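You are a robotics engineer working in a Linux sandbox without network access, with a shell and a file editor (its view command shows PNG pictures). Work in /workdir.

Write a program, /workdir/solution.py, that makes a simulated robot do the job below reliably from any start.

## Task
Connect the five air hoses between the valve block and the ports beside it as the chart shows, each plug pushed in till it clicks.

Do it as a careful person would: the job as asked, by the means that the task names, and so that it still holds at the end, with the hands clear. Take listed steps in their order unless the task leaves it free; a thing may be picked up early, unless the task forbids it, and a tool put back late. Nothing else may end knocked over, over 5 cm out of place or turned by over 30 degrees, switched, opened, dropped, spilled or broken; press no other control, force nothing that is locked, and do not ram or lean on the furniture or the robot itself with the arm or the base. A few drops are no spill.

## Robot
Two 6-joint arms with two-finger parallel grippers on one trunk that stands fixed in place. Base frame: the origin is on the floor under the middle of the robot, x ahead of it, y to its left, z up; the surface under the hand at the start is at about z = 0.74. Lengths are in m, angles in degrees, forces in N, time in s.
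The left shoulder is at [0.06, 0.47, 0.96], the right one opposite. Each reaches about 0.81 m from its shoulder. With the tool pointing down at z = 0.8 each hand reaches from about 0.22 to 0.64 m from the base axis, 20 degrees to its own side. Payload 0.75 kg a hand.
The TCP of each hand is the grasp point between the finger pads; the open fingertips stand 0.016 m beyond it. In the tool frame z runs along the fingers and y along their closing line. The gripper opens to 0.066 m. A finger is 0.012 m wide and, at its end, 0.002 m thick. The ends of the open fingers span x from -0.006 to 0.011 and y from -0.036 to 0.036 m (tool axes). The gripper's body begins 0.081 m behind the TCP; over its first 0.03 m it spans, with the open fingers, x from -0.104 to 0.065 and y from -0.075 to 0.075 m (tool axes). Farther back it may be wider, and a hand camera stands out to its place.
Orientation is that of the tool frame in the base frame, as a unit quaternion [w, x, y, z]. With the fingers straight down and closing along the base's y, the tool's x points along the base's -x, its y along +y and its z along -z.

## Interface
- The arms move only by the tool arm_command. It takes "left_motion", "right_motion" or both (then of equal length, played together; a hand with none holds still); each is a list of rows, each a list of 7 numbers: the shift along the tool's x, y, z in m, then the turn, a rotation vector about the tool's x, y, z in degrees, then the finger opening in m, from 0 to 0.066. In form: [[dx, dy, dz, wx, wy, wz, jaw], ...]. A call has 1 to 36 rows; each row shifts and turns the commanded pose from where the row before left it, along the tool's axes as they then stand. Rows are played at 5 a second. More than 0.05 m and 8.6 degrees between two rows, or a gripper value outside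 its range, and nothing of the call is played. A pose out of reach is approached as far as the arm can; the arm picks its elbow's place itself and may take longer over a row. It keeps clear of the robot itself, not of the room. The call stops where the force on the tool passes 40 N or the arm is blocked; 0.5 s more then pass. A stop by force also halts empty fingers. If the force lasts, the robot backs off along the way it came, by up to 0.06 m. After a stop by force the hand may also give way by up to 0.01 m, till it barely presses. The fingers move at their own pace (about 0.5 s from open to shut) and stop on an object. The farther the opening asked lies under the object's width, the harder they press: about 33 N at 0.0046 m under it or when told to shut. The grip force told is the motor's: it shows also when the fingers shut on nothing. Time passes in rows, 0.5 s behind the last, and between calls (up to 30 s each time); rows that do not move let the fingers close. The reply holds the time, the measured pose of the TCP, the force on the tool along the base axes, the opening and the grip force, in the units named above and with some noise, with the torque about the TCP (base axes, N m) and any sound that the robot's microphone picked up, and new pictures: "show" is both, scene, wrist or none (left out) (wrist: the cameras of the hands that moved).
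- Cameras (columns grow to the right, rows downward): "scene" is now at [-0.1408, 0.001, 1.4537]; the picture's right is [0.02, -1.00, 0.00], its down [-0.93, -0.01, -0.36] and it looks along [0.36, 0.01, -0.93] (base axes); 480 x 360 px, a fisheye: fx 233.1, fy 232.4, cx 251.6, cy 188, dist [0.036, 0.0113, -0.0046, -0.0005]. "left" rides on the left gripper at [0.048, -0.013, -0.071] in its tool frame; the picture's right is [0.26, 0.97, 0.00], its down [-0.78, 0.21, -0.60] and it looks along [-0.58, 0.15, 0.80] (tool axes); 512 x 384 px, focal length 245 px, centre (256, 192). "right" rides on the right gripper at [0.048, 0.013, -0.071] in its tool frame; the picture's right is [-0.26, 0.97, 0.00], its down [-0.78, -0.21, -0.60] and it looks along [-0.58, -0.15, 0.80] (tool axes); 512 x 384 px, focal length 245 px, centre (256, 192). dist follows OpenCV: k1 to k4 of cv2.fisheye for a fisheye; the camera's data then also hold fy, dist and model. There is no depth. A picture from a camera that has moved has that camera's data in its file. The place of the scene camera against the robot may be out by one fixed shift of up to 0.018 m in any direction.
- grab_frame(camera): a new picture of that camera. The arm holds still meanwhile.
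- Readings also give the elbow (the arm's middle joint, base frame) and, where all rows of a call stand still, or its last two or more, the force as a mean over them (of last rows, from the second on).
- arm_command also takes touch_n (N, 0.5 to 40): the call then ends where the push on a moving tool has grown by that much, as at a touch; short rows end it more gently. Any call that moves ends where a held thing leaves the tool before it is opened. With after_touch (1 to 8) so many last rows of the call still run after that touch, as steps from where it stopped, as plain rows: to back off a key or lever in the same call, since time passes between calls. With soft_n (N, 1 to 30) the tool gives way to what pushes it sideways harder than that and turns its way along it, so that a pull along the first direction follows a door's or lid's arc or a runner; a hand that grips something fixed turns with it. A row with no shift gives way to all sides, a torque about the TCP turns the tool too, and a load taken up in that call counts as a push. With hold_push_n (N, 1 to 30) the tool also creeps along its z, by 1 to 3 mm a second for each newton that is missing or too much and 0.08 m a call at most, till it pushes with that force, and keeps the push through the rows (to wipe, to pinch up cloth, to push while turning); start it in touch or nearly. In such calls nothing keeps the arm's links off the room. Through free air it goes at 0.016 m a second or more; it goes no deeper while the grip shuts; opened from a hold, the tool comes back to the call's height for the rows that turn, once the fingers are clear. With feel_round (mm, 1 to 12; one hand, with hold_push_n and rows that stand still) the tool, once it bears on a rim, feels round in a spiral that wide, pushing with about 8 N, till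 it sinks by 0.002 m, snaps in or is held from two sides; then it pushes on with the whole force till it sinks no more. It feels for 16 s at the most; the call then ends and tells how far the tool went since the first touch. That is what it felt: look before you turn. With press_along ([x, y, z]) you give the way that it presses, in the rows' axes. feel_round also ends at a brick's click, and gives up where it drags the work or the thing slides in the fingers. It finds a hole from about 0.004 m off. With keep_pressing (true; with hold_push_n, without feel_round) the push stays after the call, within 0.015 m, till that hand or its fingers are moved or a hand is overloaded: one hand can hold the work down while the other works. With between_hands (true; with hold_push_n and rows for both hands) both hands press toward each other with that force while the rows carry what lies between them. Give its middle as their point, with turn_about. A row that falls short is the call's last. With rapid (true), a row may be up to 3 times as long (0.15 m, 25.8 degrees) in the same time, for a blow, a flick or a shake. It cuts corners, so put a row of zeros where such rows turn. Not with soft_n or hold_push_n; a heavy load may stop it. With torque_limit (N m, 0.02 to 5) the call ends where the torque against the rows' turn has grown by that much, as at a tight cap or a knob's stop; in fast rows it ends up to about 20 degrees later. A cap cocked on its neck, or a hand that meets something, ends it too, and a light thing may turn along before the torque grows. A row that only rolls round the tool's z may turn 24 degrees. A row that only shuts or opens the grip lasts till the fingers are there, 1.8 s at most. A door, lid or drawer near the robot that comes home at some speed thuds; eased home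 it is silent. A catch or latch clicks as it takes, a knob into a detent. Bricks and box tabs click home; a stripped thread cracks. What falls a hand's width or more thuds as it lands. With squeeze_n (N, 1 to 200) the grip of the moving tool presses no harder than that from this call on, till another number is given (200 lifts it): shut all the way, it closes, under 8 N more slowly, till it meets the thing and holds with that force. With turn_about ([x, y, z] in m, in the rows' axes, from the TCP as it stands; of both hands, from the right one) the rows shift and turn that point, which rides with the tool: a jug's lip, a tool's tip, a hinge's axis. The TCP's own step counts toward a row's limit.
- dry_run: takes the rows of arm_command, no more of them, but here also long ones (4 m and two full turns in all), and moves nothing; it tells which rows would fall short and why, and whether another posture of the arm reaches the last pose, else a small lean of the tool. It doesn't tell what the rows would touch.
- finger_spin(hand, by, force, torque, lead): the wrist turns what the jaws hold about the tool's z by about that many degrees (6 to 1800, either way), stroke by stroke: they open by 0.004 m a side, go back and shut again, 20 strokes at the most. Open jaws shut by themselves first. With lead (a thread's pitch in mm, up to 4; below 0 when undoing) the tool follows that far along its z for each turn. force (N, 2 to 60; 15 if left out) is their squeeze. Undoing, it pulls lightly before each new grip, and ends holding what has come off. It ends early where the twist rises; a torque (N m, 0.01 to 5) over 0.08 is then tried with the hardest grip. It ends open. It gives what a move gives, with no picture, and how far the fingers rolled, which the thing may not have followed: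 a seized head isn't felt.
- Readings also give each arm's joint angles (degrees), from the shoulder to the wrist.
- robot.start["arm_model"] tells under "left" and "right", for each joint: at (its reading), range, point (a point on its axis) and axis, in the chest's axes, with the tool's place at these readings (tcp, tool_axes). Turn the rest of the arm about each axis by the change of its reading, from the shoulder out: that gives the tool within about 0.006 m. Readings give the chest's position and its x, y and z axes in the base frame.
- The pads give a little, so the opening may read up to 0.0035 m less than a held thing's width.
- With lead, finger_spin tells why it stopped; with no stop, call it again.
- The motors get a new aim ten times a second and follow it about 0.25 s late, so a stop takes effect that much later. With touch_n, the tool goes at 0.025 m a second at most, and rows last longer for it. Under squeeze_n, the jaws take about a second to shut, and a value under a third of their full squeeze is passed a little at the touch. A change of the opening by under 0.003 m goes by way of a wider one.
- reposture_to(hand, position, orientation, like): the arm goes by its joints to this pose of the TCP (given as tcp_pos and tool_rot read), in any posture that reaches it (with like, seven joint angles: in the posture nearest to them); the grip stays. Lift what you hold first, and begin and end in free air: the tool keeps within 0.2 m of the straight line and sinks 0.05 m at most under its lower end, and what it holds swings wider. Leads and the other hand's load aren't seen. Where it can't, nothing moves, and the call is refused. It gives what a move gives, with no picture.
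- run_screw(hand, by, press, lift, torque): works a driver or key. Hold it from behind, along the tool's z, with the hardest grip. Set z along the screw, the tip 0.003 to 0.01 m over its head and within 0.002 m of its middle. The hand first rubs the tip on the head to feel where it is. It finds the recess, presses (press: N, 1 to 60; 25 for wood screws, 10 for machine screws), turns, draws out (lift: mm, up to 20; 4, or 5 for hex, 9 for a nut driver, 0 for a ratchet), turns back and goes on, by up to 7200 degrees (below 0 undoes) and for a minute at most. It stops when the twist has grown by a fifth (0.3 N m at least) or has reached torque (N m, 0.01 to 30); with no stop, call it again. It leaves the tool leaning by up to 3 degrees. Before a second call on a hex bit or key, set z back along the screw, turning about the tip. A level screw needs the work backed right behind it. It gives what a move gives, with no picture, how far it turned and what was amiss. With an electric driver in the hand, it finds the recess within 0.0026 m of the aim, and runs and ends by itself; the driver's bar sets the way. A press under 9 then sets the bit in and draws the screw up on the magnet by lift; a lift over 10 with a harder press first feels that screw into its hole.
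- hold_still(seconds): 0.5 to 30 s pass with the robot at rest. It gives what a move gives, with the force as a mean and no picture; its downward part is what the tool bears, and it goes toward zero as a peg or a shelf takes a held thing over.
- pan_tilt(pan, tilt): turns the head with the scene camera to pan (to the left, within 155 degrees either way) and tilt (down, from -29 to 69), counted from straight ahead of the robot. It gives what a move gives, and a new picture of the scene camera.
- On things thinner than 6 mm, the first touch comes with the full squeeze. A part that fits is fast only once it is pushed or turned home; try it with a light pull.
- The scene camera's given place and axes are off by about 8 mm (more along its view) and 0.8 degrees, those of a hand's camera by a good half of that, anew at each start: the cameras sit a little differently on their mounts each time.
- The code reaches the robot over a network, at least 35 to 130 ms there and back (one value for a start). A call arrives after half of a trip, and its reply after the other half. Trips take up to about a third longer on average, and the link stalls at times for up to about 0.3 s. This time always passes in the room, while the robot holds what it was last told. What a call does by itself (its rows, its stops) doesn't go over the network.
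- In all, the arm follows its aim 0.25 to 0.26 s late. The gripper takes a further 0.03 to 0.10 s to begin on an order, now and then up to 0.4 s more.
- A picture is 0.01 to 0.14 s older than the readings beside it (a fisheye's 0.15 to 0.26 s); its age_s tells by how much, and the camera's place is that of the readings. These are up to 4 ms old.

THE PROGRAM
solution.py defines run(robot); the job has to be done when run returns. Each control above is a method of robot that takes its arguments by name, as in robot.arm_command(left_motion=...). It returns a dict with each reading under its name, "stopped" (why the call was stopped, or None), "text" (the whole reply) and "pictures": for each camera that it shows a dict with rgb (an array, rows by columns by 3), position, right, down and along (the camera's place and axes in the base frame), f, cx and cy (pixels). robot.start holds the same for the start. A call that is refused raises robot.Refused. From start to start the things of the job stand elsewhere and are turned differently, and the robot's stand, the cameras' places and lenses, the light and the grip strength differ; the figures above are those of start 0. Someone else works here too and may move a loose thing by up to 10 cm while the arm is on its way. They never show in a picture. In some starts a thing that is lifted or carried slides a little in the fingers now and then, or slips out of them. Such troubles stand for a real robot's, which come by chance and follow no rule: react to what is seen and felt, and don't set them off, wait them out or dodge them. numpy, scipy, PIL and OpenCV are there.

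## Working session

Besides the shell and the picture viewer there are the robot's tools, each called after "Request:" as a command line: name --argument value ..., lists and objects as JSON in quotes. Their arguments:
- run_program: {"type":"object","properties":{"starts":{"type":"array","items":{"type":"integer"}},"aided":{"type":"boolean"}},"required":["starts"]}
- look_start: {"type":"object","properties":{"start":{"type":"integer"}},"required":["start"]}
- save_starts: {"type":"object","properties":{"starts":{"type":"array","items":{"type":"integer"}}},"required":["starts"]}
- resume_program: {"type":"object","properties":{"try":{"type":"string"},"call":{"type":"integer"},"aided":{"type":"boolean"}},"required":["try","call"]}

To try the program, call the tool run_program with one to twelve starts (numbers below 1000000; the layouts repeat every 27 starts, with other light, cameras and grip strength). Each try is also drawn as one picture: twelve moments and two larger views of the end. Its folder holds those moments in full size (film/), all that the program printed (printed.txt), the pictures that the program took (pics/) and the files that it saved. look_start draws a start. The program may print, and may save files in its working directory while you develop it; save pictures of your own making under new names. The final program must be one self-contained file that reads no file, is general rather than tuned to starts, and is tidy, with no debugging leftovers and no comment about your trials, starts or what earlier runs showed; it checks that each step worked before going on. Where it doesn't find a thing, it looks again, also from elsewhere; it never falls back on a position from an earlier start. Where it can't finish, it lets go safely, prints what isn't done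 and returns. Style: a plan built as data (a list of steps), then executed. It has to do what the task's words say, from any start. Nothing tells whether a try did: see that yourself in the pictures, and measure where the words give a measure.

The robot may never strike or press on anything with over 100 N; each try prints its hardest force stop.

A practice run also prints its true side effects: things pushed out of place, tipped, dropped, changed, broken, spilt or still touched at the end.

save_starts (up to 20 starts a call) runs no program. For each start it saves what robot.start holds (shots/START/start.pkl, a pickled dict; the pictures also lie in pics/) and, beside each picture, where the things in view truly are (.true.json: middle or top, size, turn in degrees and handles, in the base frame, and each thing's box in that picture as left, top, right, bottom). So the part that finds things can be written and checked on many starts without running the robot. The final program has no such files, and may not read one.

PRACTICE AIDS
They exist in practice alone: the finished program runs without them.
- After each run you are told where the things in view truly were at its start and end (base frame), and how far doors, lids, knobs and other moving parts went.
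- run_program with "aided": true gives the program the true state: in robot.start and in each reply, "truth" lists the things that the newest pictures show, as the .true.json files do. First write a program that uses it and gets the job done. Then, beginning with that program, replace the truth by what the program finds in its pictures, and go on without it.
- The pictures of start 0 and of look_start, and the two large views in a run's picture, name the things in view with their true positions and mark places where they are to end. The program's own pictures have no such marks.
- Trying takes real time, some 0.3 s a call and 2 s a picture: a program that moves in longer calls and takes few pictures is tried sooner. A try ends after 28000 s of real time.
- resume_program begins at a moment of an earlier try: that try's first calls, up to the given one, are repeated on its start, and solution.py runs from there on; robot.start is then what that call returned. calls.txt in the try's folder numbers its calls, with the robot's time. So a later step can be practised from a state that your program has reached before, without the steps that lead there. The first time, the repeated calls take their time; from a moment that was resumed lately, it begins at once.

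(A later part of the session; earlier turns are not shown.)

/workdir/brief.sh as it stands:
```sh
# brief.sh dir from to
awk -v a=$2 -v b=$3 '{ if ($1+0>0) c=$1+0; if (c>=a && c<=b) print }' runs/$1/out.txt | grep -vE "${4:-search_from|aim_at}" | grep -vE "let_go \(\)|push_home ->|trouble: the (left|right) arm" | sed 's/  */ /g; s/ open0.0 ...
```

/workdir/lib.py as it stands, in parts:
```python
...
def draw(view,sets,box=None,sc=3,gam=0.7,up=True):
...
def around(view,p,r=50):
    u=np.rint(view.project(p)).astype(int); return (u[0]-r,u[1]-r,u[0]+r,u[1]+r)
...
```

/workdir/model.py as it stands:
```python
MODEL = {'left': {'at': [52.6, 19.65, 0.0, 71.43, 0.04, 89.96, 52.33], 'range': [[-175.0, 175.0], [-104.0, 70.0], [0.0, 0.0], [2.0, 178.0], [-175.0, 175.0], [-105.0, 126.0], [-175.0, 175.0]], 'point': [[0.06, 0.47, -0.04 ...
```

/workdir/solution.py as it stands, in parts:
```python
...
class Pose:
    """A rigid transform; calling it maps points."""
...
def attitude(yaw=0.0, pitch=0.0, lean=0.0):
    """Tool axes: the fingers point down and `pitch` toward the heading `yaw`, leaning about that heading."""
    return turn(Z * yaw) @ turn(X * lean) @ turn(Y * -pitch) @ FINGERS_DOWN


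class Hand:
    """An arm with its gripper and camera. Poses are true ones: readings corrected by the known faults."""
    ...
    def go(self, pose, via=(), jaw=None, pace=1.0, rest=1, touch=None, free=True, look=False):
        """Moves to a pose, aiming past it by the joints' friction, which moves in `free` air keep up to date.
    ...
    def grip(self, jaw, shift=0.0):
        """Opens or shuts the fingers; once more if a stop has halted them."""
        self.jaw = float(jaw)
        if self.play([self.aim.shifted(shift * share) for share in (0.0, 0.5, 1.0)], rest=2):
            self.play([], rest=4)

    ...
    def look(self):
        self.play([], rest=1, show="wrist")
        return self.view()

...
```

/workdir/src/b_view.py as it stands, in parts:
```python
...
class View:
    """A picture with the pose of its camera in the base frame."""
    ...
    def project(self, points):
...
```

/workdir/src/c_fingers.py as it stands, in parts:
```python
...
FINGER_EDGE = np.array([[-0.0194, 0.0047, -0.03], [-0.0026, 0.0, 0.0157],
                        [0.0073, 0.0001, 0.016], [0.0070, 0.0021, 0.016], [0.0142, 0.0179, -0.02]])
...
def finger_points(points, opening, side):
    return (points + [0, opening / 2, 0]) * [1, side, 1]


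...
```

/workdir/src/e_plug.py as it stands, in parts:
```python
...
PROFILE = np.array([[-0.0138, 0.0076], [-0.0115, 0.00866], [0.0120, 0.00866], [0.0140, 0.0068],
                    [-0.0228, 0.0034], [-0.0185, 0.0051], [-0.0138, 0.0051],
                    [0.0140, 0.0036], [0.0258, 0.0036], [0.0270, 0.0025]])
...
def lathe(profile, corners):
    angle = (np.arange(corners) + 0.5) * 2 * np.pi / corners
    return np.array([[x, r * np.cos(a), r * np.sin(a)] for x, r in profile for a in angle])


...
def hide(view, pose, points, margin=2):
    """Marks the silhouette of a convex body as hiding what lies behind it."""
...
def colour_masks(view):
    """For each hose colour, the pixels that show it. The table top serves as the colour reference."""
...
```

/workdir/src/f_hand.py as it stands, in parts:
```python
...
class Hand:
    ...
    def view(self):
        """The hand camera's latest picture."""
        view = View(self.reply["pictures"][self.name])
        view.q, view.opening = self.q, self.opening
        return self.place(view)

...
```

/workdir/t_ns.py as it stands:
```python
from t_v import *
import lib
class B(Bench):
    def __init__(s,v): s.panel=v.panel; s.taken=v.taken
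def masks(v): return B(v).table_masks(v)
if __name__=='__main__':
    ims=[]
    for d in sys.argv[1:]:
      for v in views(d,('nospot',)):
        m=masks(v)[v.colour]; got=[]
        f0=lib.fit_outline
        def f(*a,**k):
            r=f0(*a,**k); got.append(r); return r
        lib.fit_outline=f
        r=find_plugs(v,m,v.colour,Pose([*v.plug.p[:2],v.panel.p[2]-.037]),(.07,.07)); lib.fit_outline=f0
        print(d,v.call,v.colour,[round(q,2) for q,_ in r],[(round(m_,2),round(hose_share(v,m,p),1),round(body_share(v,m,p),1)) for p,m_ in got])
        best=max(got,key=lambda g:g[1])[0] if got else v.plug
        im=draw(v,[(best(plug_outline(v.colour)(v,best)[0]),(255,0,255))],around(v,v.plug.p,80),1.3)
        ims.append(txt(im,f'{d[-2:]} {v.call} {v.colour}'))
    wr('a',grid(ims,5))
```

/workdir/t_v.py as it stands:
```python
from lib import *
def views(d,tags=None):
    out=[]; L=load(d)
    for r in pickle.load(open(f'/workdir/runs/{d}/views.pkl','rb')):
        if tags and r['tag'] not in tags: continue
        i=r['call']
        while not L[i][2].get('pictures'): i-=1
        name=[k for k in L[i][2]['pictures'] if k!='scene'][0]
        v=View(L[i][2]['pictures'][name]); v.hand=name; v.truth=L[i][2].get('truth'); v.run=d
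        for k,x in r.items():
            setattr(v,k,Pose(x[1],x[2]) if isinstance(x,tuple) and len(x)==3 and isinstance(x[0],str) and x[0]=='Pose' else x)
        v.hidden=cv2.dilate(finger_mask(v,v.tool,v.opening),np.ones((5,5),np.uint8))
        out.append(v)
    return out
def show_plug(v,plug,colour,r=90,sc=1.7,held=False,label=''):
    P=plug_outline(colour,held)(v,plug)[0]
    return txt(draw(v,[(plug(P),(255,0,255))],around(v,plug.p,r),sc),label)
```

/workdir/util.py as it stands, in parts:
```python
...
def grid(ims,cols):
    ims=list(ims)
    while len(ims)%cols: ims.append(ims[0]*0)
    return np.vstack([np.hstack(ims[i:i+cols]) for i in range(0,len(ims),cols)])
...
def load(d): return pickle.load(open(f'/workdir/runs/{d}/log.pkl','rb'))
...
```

View /workdir/v/a.png

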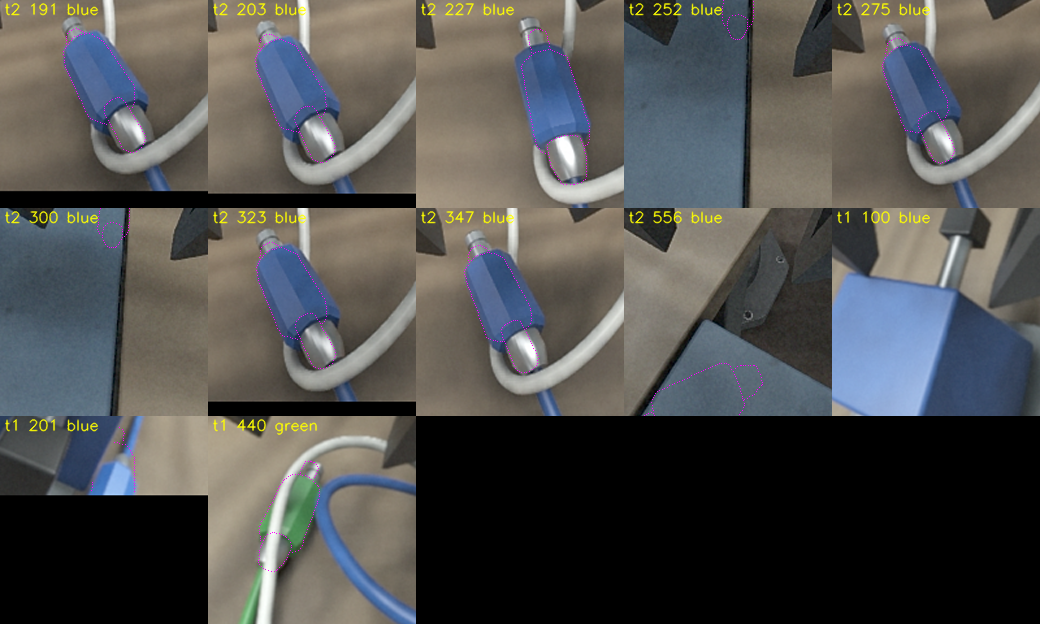

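```bash
cd /workdir && cat > t_coil.py <<'E'
import re,sys,pickle,numpy as np
for d in sys.argv[1:]:
    L=pickle.load(open(d+'/log.pkl','rb')); T={}
    for n,k,r in L:
        for t in r.get('truth') or []:
            if 'air hose' in t['name']: T[t['name'].split()[0]]=t
    H={}; c=None
    for l in open(d+'/out.txt'):
        m=re.search(r' pick \((\w+) <.*?>( \((\w+) (-?1)\))?',l)
        if m: c=m[1]; goal=m[3]
        m=re.search(r'spot -> <(\S+) (\S+) \S+ h(\S+)',l)
        if m: sp=f'({m[1]},{m[2]} h{m[3]})'
        m=re.search(r'G\((\w) f(\d+) p(\S+) l(\S+)',l)
        if m: g=m[1]+m[4]
        if 'push_home -> True' in l: H.setdefault(c,[]).append(f'{sp}{g}>{goal}')
        m=re.search(r'set_down -> <(\S+) (\S+) \S+ h(\S+)',l)
        if m: H.setdefault(c,[]).append(f'{sp}~h{m[3]}')
    for c in H:
        t=T[c]; print(d[-7:],c[:3],'COIL' if t['centre'][2]>0.768 else '    ','%.0f'%((t['centre'][2]-.74)*1000),' '.join(H[c]))
E
python t_coil.py runs/012_* runs/014_*; python - <<'E'
from t_v import *
ims=[]
for d,port in (('014_start1','2'),('014_start2','4'),('014_start5','SUCK'),('014_start6','2')):
    v=[v for v in views(d,('seated',)) if v.port==port][-1]; ims.append(txt(draw(v,[],None,1),d))
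wr('a',grid(ims,2))
E
```

```text
_start0 blu      19 (-34,320 h83)~h85 (-176,326 h105)l0>FOLD (-77,-122 h-85)r0>2
_start0 whi      20 (-16,78 h80)~h81 (-125,84 h110)~h2 (-141,104 h27)l0>1 (-81,-295 h-89)r0>SUCK
_start0 red      21 (-47,-104 h-49)~h-49 (-147,-122 h-106)r-7>3 (-139,357 h111)l0>BACK
_start0 yel      21 (-216,-215 h-89)r0>EJECT (-236,53 h99)r0>4
_start0 gre      22 (-146,-340 h-97)r0>BLOW (-222,116 h102)r0>5
_start4 whi      19 (-55,85 h89)~h89 (-130,85 h90)~h92 (-196,80 h102)l0>1 (-105,-304 h-86)r0>SUCK
_start4 red      18 (-47,-204 h-66)~h-67 (-85,248 h80)l0>BACK (-167,-187 h-86)r0>3
_start4 blu      27 (-37,335 h89)~h90 (-44,-132 h-95)~h-95 (-113,300 h91)l0>FOLD (-183,-127 h-109)~h-65 (-207,-99 h-106)l0>2
_start4 yel      23 (-234,-151 h-91)r0>EJECT (-238,51 h103)r7>4
_start4 gre      20 (-127,-168 h-83)r0>BLOW (-174,155 h97)~h98 (-166,85 h78)r0>5
_start1 red COIL 42 (-60,-248 h-86)~h-87 (-97,215 h90)l0>BACK (-106,-210 h-77)l0>3
_start1 whi COIL 47 (-26,237 h87)~h87 (-18,-192 h-85)~h-87 (-150,-205 h-104)r0>SUCK (-129,216 h118)l0>1
_start1 blu COIL 35 (-121,-161 h-101)~h-2 (-142,-19 h-31)l-3>2 (-7,375 h89)~h88 (-105,352 h116)l0>FOLD
_start1 yel      20 (-221,-138 h-91)r0>EJECT (-225,59 h99)l3>4
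_start1 gre      19 (-91,-372 h-103)r7>BLOW (-98,86 h91)l0>5
_start2 blu      20 (-42,-231 h-94)~h-93 (-9,227 h87)~h87 (-178,242 h96)l0>FOLD (-108,-87 h-45)~h2 (-52,61 h-5)~h-4 (-97,105 h31)r0>2
_start2 whi COIL 36 (-76,-239 h-89)r7>SUCK (-84,212 h78)~h78 (-100,181 h76)r0>1
_start2 red      22 (-144,306 h90)l0>BACK (-161,-171 h-103)~h1 (-98,-10 h10)r0>3
_start2 yel      20 (-234,-237 h-91)r0>EJECT (-243,54 h97)~h0 (-101,-59 h8)r0>4
_start2 gre      21 (55,-373 h-34)~h-34 (-98,-361 h-32)r0>BLOW (-228,42 h70)r0>5
_start3 blu      21 (-48,221 h94)~h94 (-14,-227 h-83)~h-90 (-125,217 h88)l0>FOLD (-194,-104 h-87)l0>2
_start3 whi      19 (-100,-218 h-93)r0>SUCK (-95,210 h76)l0>1
_start3 red      22 (-172,300 h83)l0>BACK (-174,-168 h-81)r0>3
_start3 yel      20 (-230,-193 h-92)r0>EJECT (-225,57 h99)r0>4
_start3 gre      21 (-145,-268 h-91)r0>BLOW (-201,132 h96)r0>5
_start5 blu      21 (-35,258 h81)~h81 (-198,280 h83)l0>FOLD (-166,-114 h-85)r0>2
_start5 whi      19 (-16,107 h70)~h71 (-103,121 h72)r0>1 (-135,-299 h-99)r0>SUCK
_start5 red      21 (-115,320 h89)l0>BACK (-127,-168 h-83)r0>3
_start5 yel COIL 42 (-232,-143 h-90)r0>EJECT (-233,53 h101)r0>4
_start5 gre      20 (-136,-240 h-86)r0>BLOW (-185,159 h104)r0>5
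_start6 blu      19 (-69,-140 h-85)~h-84 (-95,355 h100)l0>FOLD (-127,-111 h-99)~h-54 (-96,-87 h-65)l0>2
_start6 whi      19 (-23,175 h77)~h77 (-129,182 h91)l0>1 (-184,-245 h-136)r-17>SUCK
_start6 red COIL 37 (-168,120 h102)l0>BACK (-163,-214 h-89)r0>3
_start6 yel      19 (-216,-135 h-92)r0>EJECT (-219,61 h95)r0>4
_start6 gre      20 (-100,-354 h-86)r0>BLOW (-200,97 h107)r0>5
_start8 blu      25 (-61,-130 h-92)~h-92 (-49,300 h84)~h84 (-126,301 h88)l0>FOLD (-177,-116 h-89)r0>2
_start8 whi COIL 39 (-50,-288 h-91)~h-92 (-35,156 h83)~h83 (-153,165 h94)l0>1 (-126,-294 h-94)r0>SUCK
_start8 red COIL 81 (-139,-119 h-97)r0>3 (-83,359 h83)l0>BACK
_start8 yel COIL 29 (-201,-292 h-89)r0>EJECT (-219,58 h98)r0>4
_start8 gre      25 (-90,-280 h-90)r0>BLOW (-73,140 h71)~h70 (-188,90 h104)~h2 (-121,-25 h50)r3>5
```

View /workdir/v/a.png

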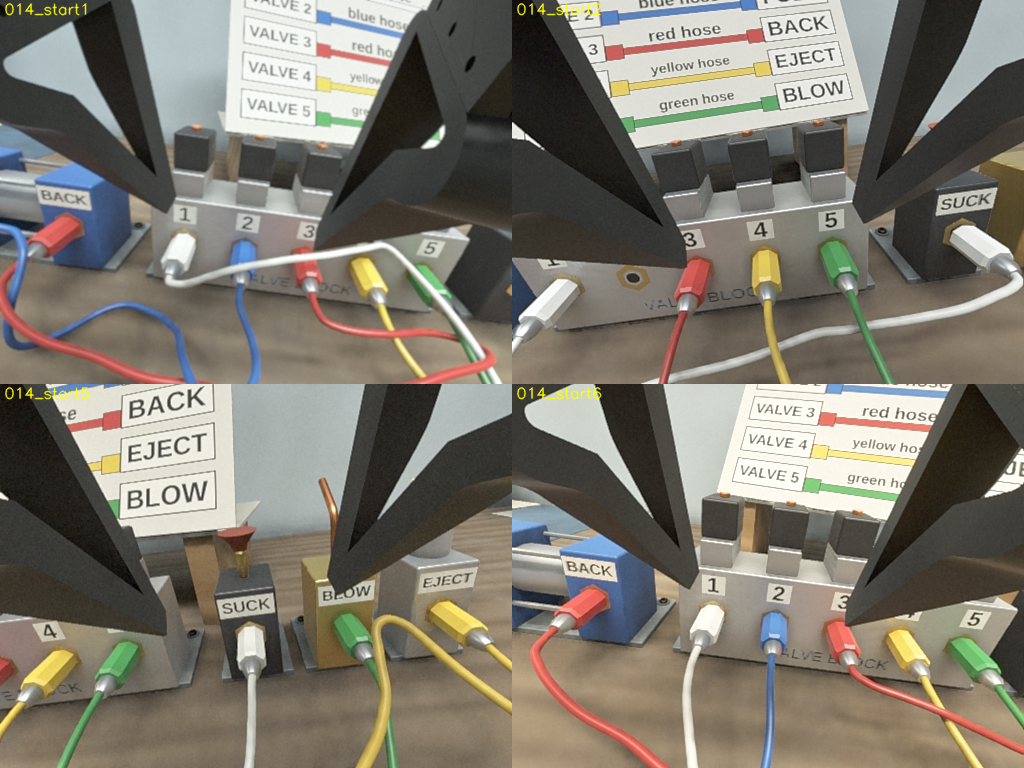

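```bash
cd /workdir && sh brief.sh 014_start8 378 420 'search_from|choose' | tail -32; python - <<'E'
from t_v import *
L=load('014_start8'); I=[i for i in range(len(L)) if L[i][2].get('pictures')][-12:]
ims=[]
for i in I:
    p=[v for k,v in L[i][2]['pictures'].items()][0]; ims.append(txt(draw(View(p),[],None,.55),i))
wr('a',grid(ims,4))
E
```

```text
 382 go -> off[-6.5 3.8 -1.3] 1 F[-10.3 -5.2 2. ]
 383 go -> off[-7.2 6.2 -1.5] 1 F[-2.4 3.9 -3. ]
 384 go -> off[-8.3 7.1 -2. ] 1 F[-1.5 4.2 -3.7]
 385 go -> off[-9.3 7. -0.3] 1 F[-9. -2.6 -2.2]
 386 press -> False tip[ 1.3 5.2 -2.5] 17.0s F[-13.3 -0.6 0. ]
 388 go -> False off[ 0.7 -2.1 -0.5] 0 F[ 5.2 5. -3.5]
 389 aim_at -> tip[-18.7 4.2 -1.5] d[-0.5 0.1 0. ] met0.74 held[2.1 0.2 6.8] p20 met0.58
 390 aim_at -> tip[-24. 1.8 7.7] d[ 0. -0.2 -0.1] met0.75 held[2. 0.2 6.9] p20 met0.62
 391 aim_at -> tip[-10. 0.4 0.3] d[ 0.4 0.1 -0.1] met0.69 held[1.7 0.1 7.3] p19 met0.54
 393 go -> off[-5.8 2.3 -0. ] 1 F[-10.3 -7.6 5.8]
 394 go -> off[-6.5 3.3 -0.2] 1 F[-4.8 -0.6 3.7]
 395 go -> off[-7.3 4.1 -0.6] 1 F[-4.8 0.2 4.6]
 396 go -> off[-8.1 5. -0.9] 1 F[-5.7 0.9 4.9]
 397 ! None it sank and bears again, or is held fro 
 397 press -> False tip[12.7 0. 0.3] 2.9s F[-1.3 0.4 2.7]
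 398 ! snap it sank and bears again, or is held fro 
 398 press -> True tip[15.2 0.7 -2.1] 5.6s F[-3. -2.4 3.4]
 401 check_ports ()
 402 ! None the force on the tool passed its limit 1, the hardest at 40 N
 404 ! None the force on the tool passed its limit 2, the hardest at 40 N
white hose: connected
blue hose: connected
red hose: connected
yellow hose: connected
green hose: connected
real 1144 cpu 87
```

View /workdir/v/a.png

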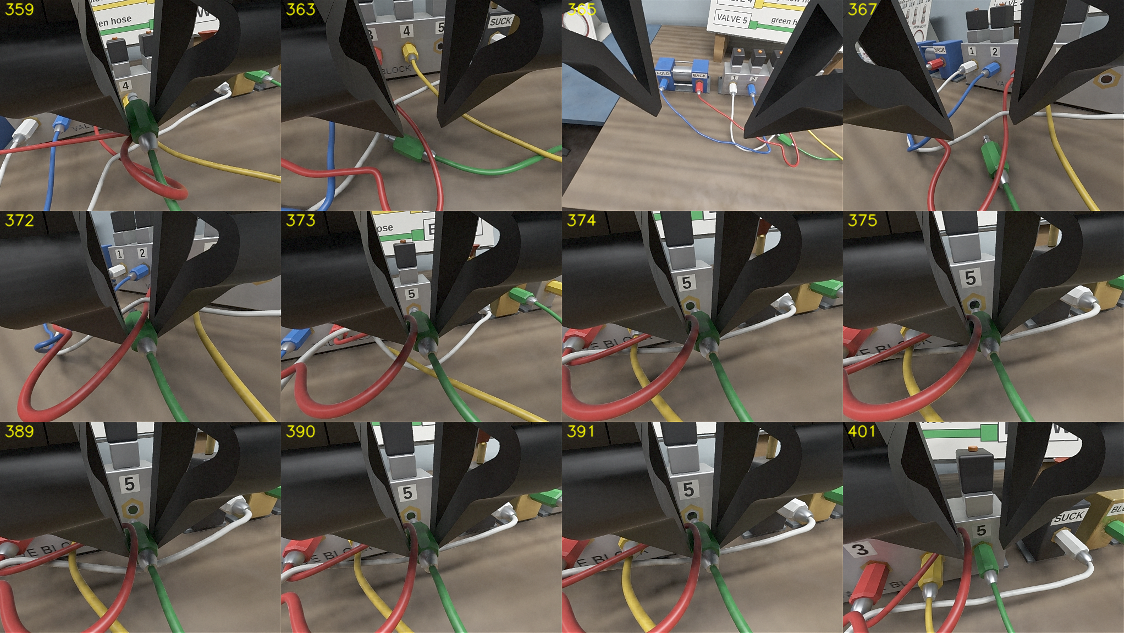

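```bash
cd /workdir && cat > exp_base.py <<'E'

import pickle
def hands(robot, jaws=(0.066, 0.0)):
    rep = robot.arm_command(left_motion=[[0]*6 + [jaws[0]]], right_motion=[[0]*6 + [jaws[1]]], show='wrist')
    class R: pass
    r = R(); r.start = {**robot.start, **rep}; r.start.setdefault('arm_model', MODEL); out = []
    for n, j in zip(('left', 'right'), jaws):
        h = Hand(r, n); h.robot = robot; h.jaw = j; out.append(h)
    return out
IMS = []
def shot(h, tag):
    im = h.reply['pictures'][h.name]['rgb']; im = (255 * (im / 255.) ** .6).astype(np.uint8)[::-1, ::-1]
    im = cv2.resize(im, (320, 240), interpolation=cv2.INTER_AREA); cv2.putText(im, f'{tag} F{h.force.round().astype(int)}', (3, 14), 0, .5, (255, 255, 0), 1); IMS.append(im)
    ims = IMS + [im * 0] * (-len(IMS) % 4)
    cv2.imwrite('sheet.png', np.vstack([np.hstack(ims[i:i + 4]) for i in range(0, len(ims), 4)])[..., ::-1])
E
cat > exp4.py <<'E'
def run(robot):
    l, h = hands(robot)
    h.grip(0.026)
    for i in range(3):
        h.go(h.pose * Pose(Z * -0.025), pace=0.3, look=True); shot(h, f'up{i}')
    l.go(Pose([0.40, 0.06, 0.88], attitude(-60, 50)), look=True); shot(l, 'left')
    h.grip(0.066); h.look(); shot(h, 'wide')
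    l.look(); shot(l, 'left')
    h.grip(0.004); h.look(); shot(h, 'narrow')
    h.go(h.pose * Pose(Z * -0.025), pace=0.3, look=True); shot(h, 'up')
E
cat src/*.py model.py exp_base.py exp4.py > solution.py
```

```text
(no output)
```

Request:
resume_program --try "014_start8" --call 398 --aided true

```text
start 8: the program ran to its end; ended at 1146 s after 14 calls; force stops 0; side effects: none; picture: runs/017_start8/film.png
truly, at the start (base frame, m): blue air hose middle [0.456, 0.081, 0.743]; blue hose plug middle [0.461, 0.314, 0.748], turned 179.0 degrees; blue hose plug middle [0.45, -0.152, 0.748], turned 179.0 degrees; white air hose middle [0.468, -0.077, 0.743]; white hose plug middle [0.474, 0.156, 0.748], turned 178.0 degrees; white hose plug middle [0.462, -0.31, 0.748], turned 178.0 degrees; red air hose middle [0.398, 0.091, 0.743]; red hose plug middle [0.423, 0.323, 0.748], turned 174.0 degrees; red hose plug middle [0.372, -0.141, 0.748], turned 174.0 degrees; green air hose middle [0.419, -0.069, 0.743]; green hose plug middle [0.418, 0.164, 0.748], turned -180.0 degrees; green hose plug middle [0.421, -0.302, 0.748], turned -180.0 degrees; yellow air hose middle [0.303, -0.08, 0.743]; yellow hose plug middle [0.296, 0.153, 0.748], turned -178.0 degrees; yellow hose plug middle [0.31, -0.313, 0.748], turned -178.0 degrees
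truly, at the end (base frame, m): blue air hose middle [0.402, 0.097, 0.764]; blue hose plug middle [0.497, 0.025, 0.785], turned -89.0 degrees; white air hose middle [0.439, -0.03, 0.774]; white hose plug middle [0.497, 0.07, 0.785], turned 90.0 degrees; white hose plug middle [0.499, -0.195, 0.785], turned -90.0 degrees; red air hose middle [0.445, -0.005, 0.784]; red hose plug middle [0.498, -0.021, 0.785], turned -88.0 degrees; green air hose middle [0.389, -0.193, 0.765]; green hose plug middle [0.499, -0.11, 0.785], turned -89.0 degrees; green hose plug middle [0.499, -0.26, 0.785], turned -90.0 degrees; yellow air hose middle [0.399, -0.214, 0.769]; yellow hose plug middle [0.499, -0.065, 0.785], turned 90.0 degrees; yellow hose plug middle [0.499, -0.325, 0.785], turned -90.0 degrees; air line chart middle [0.713, -0.078, 0.923], turned -103.0 degrees
```

View /workdir/runs/017_start8/sheet.png

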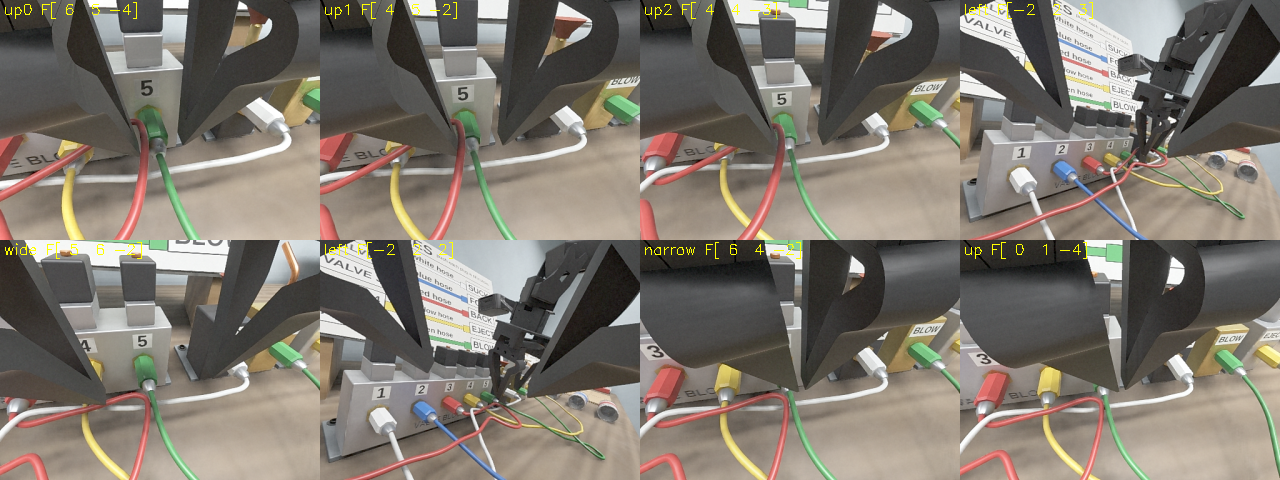

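```bash
cd /workdir && python - <<'E'
import pickle,numpy as np
L=pickle.load(open('runs/014_start8/log.pkl','rb'))
last={}
for i,(n,k,r) in enumerate(L):
    for t in r.get('truth') or []:
        if 'plug' in t['name'] and t['centre'][0]>.49 and abs(t['centre'][2]-.785)<.002 and r.get('pictures'):
            key=(t['name'][:3],round(t['centre'][1]*200)); x=t['centre'][0]
            if key not in last or abs(last[key]-x)>.0004: print(i,key,x,end='; ')
            last[key]=x
print(); print([(i,r['heard']) for i,(n,k,r) in enumerate(L) if r.get('heard')])
E
```

```text
100 ('whi', 14) 0.494; 113 ('whi', 14) 0.497; 132 ('whi', -39) 0.499; 151 ('blu', 49) 0.498; 188 ('blu', 5) 0.499; 216 ('red', -4) 0.499; 236 ('red', 31) 0.499; 254 ('yel', -65) 0.499; 305 ('yel', -13) 0.499; 323 ('gre', -52) 0.499; 346 ('blu', 5) 0.498; 359 ('blu', 5) 0.497; 359 ('red', 30) 0.497; 363 ('red', 31) 0.493; 374 ('red', -4) 0.498; 401 ('gre', -22) 0.499; 
[(110, 'snap'), (129, 'snap'), (148, 'snap'), (185, 'snap'), (213, 'snap'), (233, 'snap'), (251, 'snap'), (302, 'snap'), (320, 'snap'), (398, 'snap')]
```

```bash
cd /workdir && cat > t_det.py <<'E'
from t_ns import *
def caught(view):
    mask = np.zeros_like(view.hidden)
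    for side in (1, -1):
        pixels = view.project(view.tool(finger_points(FINGER_EDGE, view.opening, side)))
        cv2.fillPoly(mask, [np.rint(pixels).astype(np.int32)], 1)
    return cv2.erode(mask, np.ones((5, 5), np.uint8))
if __name__=='__main__':
    R=[]
    for d in sorted(glob.glob('runs/01[24]_*')):
        for v in views(d[5:],('held','aim','seated')):
            m=caught(v); ms=colour_masks(v); top=v.rgb.max(2); dark=np.median(top[m>0])
            if v.tag!='seated':
                v.hidden*=0; hide(v,v.plug,lathe(PROFILE,8),3); m=m*(1-v.hidden)
            lit=top>1.5*dark+8
            f={c:(k>0)&lit for c,k in ms.items()}; f['white']=v.rgb.min(2)>2.3*dark+15
            n={c:int(cv2.erode((f[c]*m).astype(np.uint8),np.ones((3,3),np.uint8)).sum()) for c in f}
            c=max(n,key=n.get); R.append((n[c],c,v))
    R.sort(key=lambda r:-r[0]); print(len(R),[r[0] for r in R[:70]])
    seen=set(); ims=[]
    for n,c,v in R:
        k=(v.run,v.colour,c,v.call//12)
        if k in seen or n<3: continue
        seen.add(k); ims.append(txt(draw(v,[],around(v,v.tool([0,0,0]),90),1),f'{v.run[2]}{v.run[-1]} {v.call} {c[0]}{n}'))
    wr('a',grid(ims[:24],6))
E
python t_det.py
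```

```text
605 [266, 197, 178, 178, 154, 137, 136, 136, 130, 130, 127, 120, 119, 119, 116, 114, 112, 111, 111, 105, 98, 85, 83, 73, 73, 72, 72, 67, 66, 66, 63, 61, 58, 57, 57, 48, 48, 45, 44, 43, 43, 37, 37, 37, 37, 36, 35, 32, 32, 28, 28, 27, 26, 26, 24, 23, 22, 21, 19, 17, 16, 13, 13, 11, 11, 10, 9, 9, 7, 7]
```

View /workdir/v/a.png

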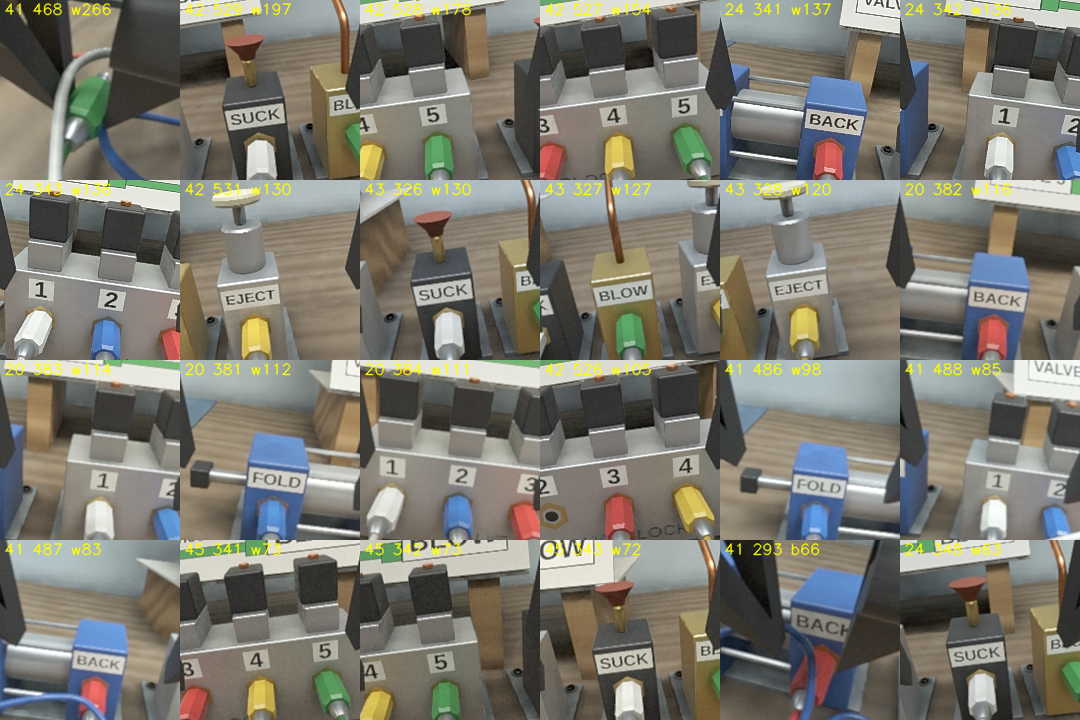

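```bash
cd /workdir && wc -l src/*.py dbg.py && cat src/a_head.py src/b_view.py src/c_fingers.py
```

```text
  119 src/a_head.py
  139 src/b_view.py
   35 src/c_fingers.py
  123 src/d_panel.py
  150 src/e_plug.py
  179 src/f_hand.py
   33 src/g_cal.py
   60 src/g_room.py
  165 src/h_cell.py
  336 src/i_job.py
  106 dbg.py
 1445 total
"""Connects five air hoses between the valve block and the ports beside it."""
from itertools import product

import cv2
import numpy as np
from scipy import ndimage as ndi
from scipy.optimize import least_squares
from scipy.spatial.transform import Rotation

X, Y, Z = np.eye(3)
TABLE = 0.74


# ---------------------------------------------------------------- geometry

def unit(v):
    v = np.asarray(v, float)
    return v / (np.linalg.norm(v, axis=-1, keepdims=True) + 1e-12)


def turn(vector):
    """Rotation matrix of a rotation vector in degrees."""
    return cv2.Rodrigues(np.radians(np.asarray(vector, float)))[0]


def turn_of(matrix):
    """Rotation vector, in degrees, of a rotation matrix."""
    return Rotation.from_matrix(matrix).as_rotvec(degrees=True)


def angle_about(axis, a, b):
    """The turn about an axis, in degrees, that brings a nearest to b."""
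    return np.degrees(np.arctan2(np.linalg.det([axis, a, b]), a @ b - (a @ axis) * (b @ axis)))


def heading_of(direction):
    return angle_about(Z, X, direction)


class Pose:
    """A rigid transform; calling it maps points."""

    def __init__(self, p=(0, 0, 0), R=np.eye(3)):
        self.p, self.R = np.array(p, float), np.array(R, float)

    def __call__(self, points):
        return np.asarray(points, float) @ self.R.T + self.p

    def __mul__(self, other):
        return Pose(self(other.p), self.R @ other.R)

    def inv(self):
        return Pose(-self.p @ self.R, self.R.T)

    def shifted(self, by):
        return Pose(self.p + by, self.R)

    def gap_to(self, other):
        """Shift (m) and turn (degrees) that lead to the other pose."""
        return np.r_[other.p - self.p, turn_of(other.R @ self.R.T)]

    def moved(self, gap):
        return Pose(self.p + gap[:3], turn(gap[3:]) @ self.R)


class Kinematics:
    """One arm's chain of joints, built from the robot's own model."""

    def __init__(self, model, chest):
        self.used = [i for i, axis in enumerate(model["axis"]) if any(axis)]
        self.home = np.array(model["at"])[self.used]
        self.range = np.array(model["range"])[self.used]
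        self.points = chest(np.array(model["point"])[self.used])
        self.axes = unit(np.array(model["axis"])[self.used]) @ chest.R.T
        tool_axes = Rotation.from_matrix(np.array(model["tool_axes"]).T).as_matrix()
        self.tool = chest * Pose(model["tcp"], tool_axes)

    def forward(self, q):
        """The tool's pose, and its Jacobian (m and degrees for each degree)."""
        chain, points, axes = Pose(), [], []
        for point, axis, angle in zip(self.points, self.axes, q - self.home):
            points.append(chain(point))
            axes.append(chain.R @ axis)
            R = turn(axis * angle)
            chain = chain * Pose(point - R @ point, R)
        tool = chain * self.tool
        return tool, np.c_[np.radians(np.cross(axes, tool.p - points)), axes].T

    def refine(self, q, pose, joints=6):
        """Joint angles near q that reach the pose; with three joints, its position only."""
        q, weight = np.array(q, float), np.r_[np.full(3, 200.0), np.ones(3)]
        for _ in range(12):
            tool, jacobian = self.forward(q)
            gap, jacobian = (tool.gap_to(pose) * weight)[:joints], (jacobian * weight[:, None])[:joints, :joints]
            if np.abs(gap).max() < 0.02:
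                break
            step = np.linalg.solve(jacobian.T @ jacobian + 0.003 * np.eye(joints), jacobian.T @ gap)
            q[:joints] += step * min(1, 15 / np.abs(step).max())
        return q

    def posture(self, pose):
        """Joint angles that reach the pose with the elbow up and the wrist bent down, or None."""
        (shoulder, elbow, wrist), axes = self.points[[1, 2, 4]], self.axes
        motion = pose * self.tool.inv()
        reach, upper, fore = motion(wrist) - shoulder, elbow - shoulder, wrist - elbow
        bend = (reach @ reach - upper @ upper - fore @ fore) / (2 * np.linalg.norm(upper) * np.linalg.norm(fore))
        if abs(bend) > 1:
            return None
        by = np.zeros(6)
        by[0] = angle_about(axes[0], upper + fore, reach)
        by[2] = np.degrees(np.arccos(bend)) - angle_about(axes[2], upper, fore)
        swing, fold = turn(axes[0] * by[0]), turn(axes[2] * by[2])
        by[1] = angle_about(axes[1], upper + fold @ fore, reach @ swing)
        rest = (swing @ turn(axes[1] * by[1]) @ fold).T @ motion.R
        by[3] = angle_about(axes[3], axes[5], rest @ axes[5])
        rest = turn(axes[3] * -by[3]) @ rest
        by[4] = angle_about(axes[4], axes[5], rest @ axes[5])
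        by[5] = angle_about(axes[5], axes[4], turn(axes[4] * -by[4]) @ rest @ axes[4])
        return (self.home + by + 180) % 360 - 180


# ---------------------------------------------------------------- pictures

BRIGHT, DARK, ANY = np.full(3, 1 / 3), np.full(3, -1 / 3), np.zeros(3)


class View:
    """A picture with the pose of its camera in the base frame."""

    def __init__(self, picture):
        self.data = picture
        self.rgb = cv2.GaussianBlur(np.asarray(picture["rgb"], np.float32), (0, 0), 0.6)
        self.soft = np.log(cv2.GaussianBlur(self.rgb, (0, 0), 1.2) + 8)
        axes = np.array([picture["right"], picture["down"], picture["along"]]).T
        self.pose = Pose(picture["position"], Rotation.from_matrix(axes).as_matrix())
        self.focal = np.array([picture["f"], picture.get("fy", picture["f"])])
        self.centre = np.array([picture["cx"], picture["cy"]]) - 0.5
        self.hidden = np.zeros(self.rgb.shape[:2], np.uint8)

    def project(self, points):
        c = self.pose.inv()(points)
        if "dist" in self.data:
            r = np.hypot(c[..., :1], c[..., 1:2]) + 1e-12
            angle = np.arctan2(r, c[..., 2:])
            bent = angle * np.polyval([*self.data["dist"][::-1], 1], angle ** 2)
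            return self.centre + self.focal * c[..., :2] * bent / r
        return self.centre + self.focal * c[..., :2] / np.maximum(c[..., 2:], 1e-3)

    def rays(self, pixels):
        flat = (np.asarray(pixels, float) - self.centre) / self.focal
        return unit(np.concatenate([flat, np.ones_like(flat[..., :1])], -1)) @ self.pose.R.T

    def read(self, pixels, image=None):
        """Interpolated values of the picture, or of an image of its size."""
        image = self.rgb if image is None else image
        grid = np.clip(pixels, -9, 9999).astype(np.float32).reshape(len(pixels), -1, 2)
        values = cv2.remap(image, grid, None, cv2.INTER_LINEAR, borderMode=cv2.BORDER_REPLICATE)
        return values.reshape(pixels.shape[:-1] + image.shape[2:])

    def shows(self, pixels):
        """Whether pixels lie in the picture and clear of the fingers."""
        size = np.array(self.hidden.shape[::-1])
        inside = ((pixels > 2) & (pixels < size - 3)).all(-1)
        index = np.clip(np.rint(pixels), 0, size - 1).astype(int)
        return inside & (self.hidden[index[..., 1], index[..., 0]] == 0)


def ring_edges(corners, tint):
    """Edges (from, to, tint) round a polygon that runs clockwise in the picture."""
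    return [(a, b, tint) for a, b in zip(corners, np.roll(corners, -1, 0))]


def edge_samples(view, pose, edges, spacing=2.5):
    """Points along model edges, with their outward normals in the picture and their tints."""
    a, b, tint = (np.array(column, float) for column in zip(*edges))
    run = view.project(pose(b)) - view.project(pose(a))
    count = np.clip(np.rint(np.linalg.norm(run, axis=1) / spacing), 1, 60).astype(int)
    edge = np.repeat(np.arange(len(a)), count)
    share = np.concatenate([(np.arange(n) + 0.5) / n for n in count])[:, None]
    points = a[edge] + (b - a)[edge] * share
    run = unit(view.project(pose(points + (b - a)[edge] * 0.01)) - view.project(pose(points)))
    return points, np.c_[run[:, 1], -run[:, 0]], tint[edge]


def edge_peaks(view, pixels, normals, tints, reach):
    """Offsets and strengths of the steps met along each normal.

    A tint weighs the log colour channels: by it the inside has to exceed the outside."""
    offsets = np.arange(-reach - 2.5, reach + 2.6, 0.5)
    line = pixels[:, None] + offsets[None, :, None] * normals[:, None]
    side = (normals[:, ::-1] * [1, -1])[:, None]
    colour = sum(view.read(line + k * side) for k in (-1, 0, 1)) / 3
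    slope = np.linalg.norm(colour[:, 6:-2] - colour[:, 2:-6], axis=2)
    log = np.log(colour + 8)
    change = np.einsum("nkc,nc->nk", log[:, :-10] - log[:, 10:], tints)
    gate = np.where(tints.any(1)[:, None], np.clip(change / 0.2, 0, 1), 1)
    before, here, after = slope[:, :-2], slope[:, 1:-1], slope[:, 2:]
    contrast = here / (colour[:, 5:-5].mean(2) + 25)
    strength = gate * contrast ** 2 / (contrast ** 2 + 0.12 ** 2) * ((here >= before) & (here > after))
    shift = 0.25 * (after - before) / np.maximum(2 * here - before - after, 1e-6)
    return offsets[5:-5] + np.clip(shift, -0.25, 0.25), strength


def displaced(pose, state, pivot):
    """The pose after a shift and a turn given in the pivot's axes."""
    return pivot * Pose(state[:3], turn(state[3:6])) * pivot.inv() * pose


def fit_outline(view, outline, expected, spread, start=None, pivot=None, reaches=(5, 3, 2)):
    """Moves a model till its outline lies on edges of the picture.

    The pose may leave the expected one by about `spread`: three shifts and three turns in the
    axes of `pivot`; a seventh number frees the view's focal length as well.
    Returns the pose and the share of the outline that is met."""
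    pivot = pivot or expected
    pose, spread, focal = start or expected, np.array(spread, float), view.focal
    local = pivot.inv() * pose * expected.inv() * pivot
    state = np.r_[local.p, turn_of(local.R), 0][:len(spread)]
    for reach in reaches:
        points, normals, tints = outline(view, pose)
        if len(points) < 8:
            return pose, 0.0
        pixels = view.project(pose(points))
        offsets, strength = edge_peaks(view, pixels, normals, tints, reach)

        def across(state):
            view.focal = focal * (1 + state[6:].sum())
            return ((view.project(displaced(expected, state, pivot)(points)) - pixels) * normals).sum(1)

        slopes = np.array([across(state + step * 0.01) * 100 for step in np.diag(spread)]).T
        for width in np.geomspace(0.6 * reach, 0.7, 6):
            miss = offsets - across(state)[:, None]
            weight = strength * np.exp(-0.5 * (miss / width) ** 2)
            miss = (weight * miss).sum(1) / (weight.sum(1) + 1e-9)
            met = weight.max(1)
            weighted = slopes.T * met / 1.5
            state += spread * np.linalg.solve(weighted @ slopes + np.eye(len(state)), weighted @ miss - state / spread)
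        across(state)
        pose = displaced(expected, state, pivot)
    return pose, float(met.mean())


def shift_scores(view, outline, pose, shifts):
    """For each of many shifts of the model, how much of its outline falls on fitting contrast."""
    points, normals, tints = outline(view, pose)
    if len(points) < 8:
        return np.zeros(len(shifts))
    points, normals, tints = (column[::len(points) // 90 + 1] for column in (points, normals, tints))
    pixels = view.project(pose(points) + shifts[:, None])
    step = view.read(pixels - 2 * normals, view.soft) - view.read(pixels + 2 * normals, view.soft)
    contrast = np.where(tints.any(1), (step * tints).sum(2), 0.5 * np.abs(step).mean(2))
    return np.tanh(contrast / 0.4).mean(1)


def lattice(*ranges):
    """All points of a grid given as (half width, step) along x, y and z."""
    axes = [np.arange(-half, half + step / 2, step) for half, step in ranges]
    return np.stack(np.meshgrid(*axes), -1).reshape(-1, len(axes))


# ---------------------------------------------------------------- the fingers

# Silhouette of one finger in the tool frame; y counts outward from its pad.
FINGER_EDGE = np.array([[-0.0194, 0.0047, -0.03], [-0.0026, 0.0, 0.0157],
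                        [0.0073, 0.0001, 0.016], [0.0070, 0.0021, 0.016], [0.0142, 0.0179, -0.02]])
FINGER_ROOT = np.array([[x, y, z] for x, inner, outer, z in (
    (-0.0194, 0.0047, 0.022, -0.03), (0.0142, 0.0037, 0.018, -0.02), (0.0235, 0.006, 0.027, -0.043),
    (0.0235, 0.007, 0.03, -0.055), (-0.026, 0.008, 0.03, -0.06)) for y in (inner, outer)])


def finger_points(points, opening, side):
    return (points + [0, opening / 2, 0]) * [1, side, 1]


def finger_outline(opening):
    def outline(view, pose):
        edges = []
        for side in (1, -1):
            chain = finger_points(FINGER_EDGE, opening, side)[::side]
            edges += [(a, b, DARK) for a, b in zip(chain, chain[1:])]
        points, normals, tints = edge_samples(view, pose, edges)
        seen = view.shows(view.project(pose(points)))
        return points[seen], normals[seen], tints[seen]
    return outline


def finger_mask(view, tool, opening):
    mask = np.zeros_like(view.hidden)
    for side in (1, -1):
        for part in (FINGER_EDGE, FINGER_ROOT):
            pixels = np.clip(view.project(tool(finger_points(part, opening, side))), -2e4, 2e4)
            cv2.fillConvexPoly(mask, cv2.convexHull(np.rint(pixels).astype(np.int32)), 1)
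    return mask
```

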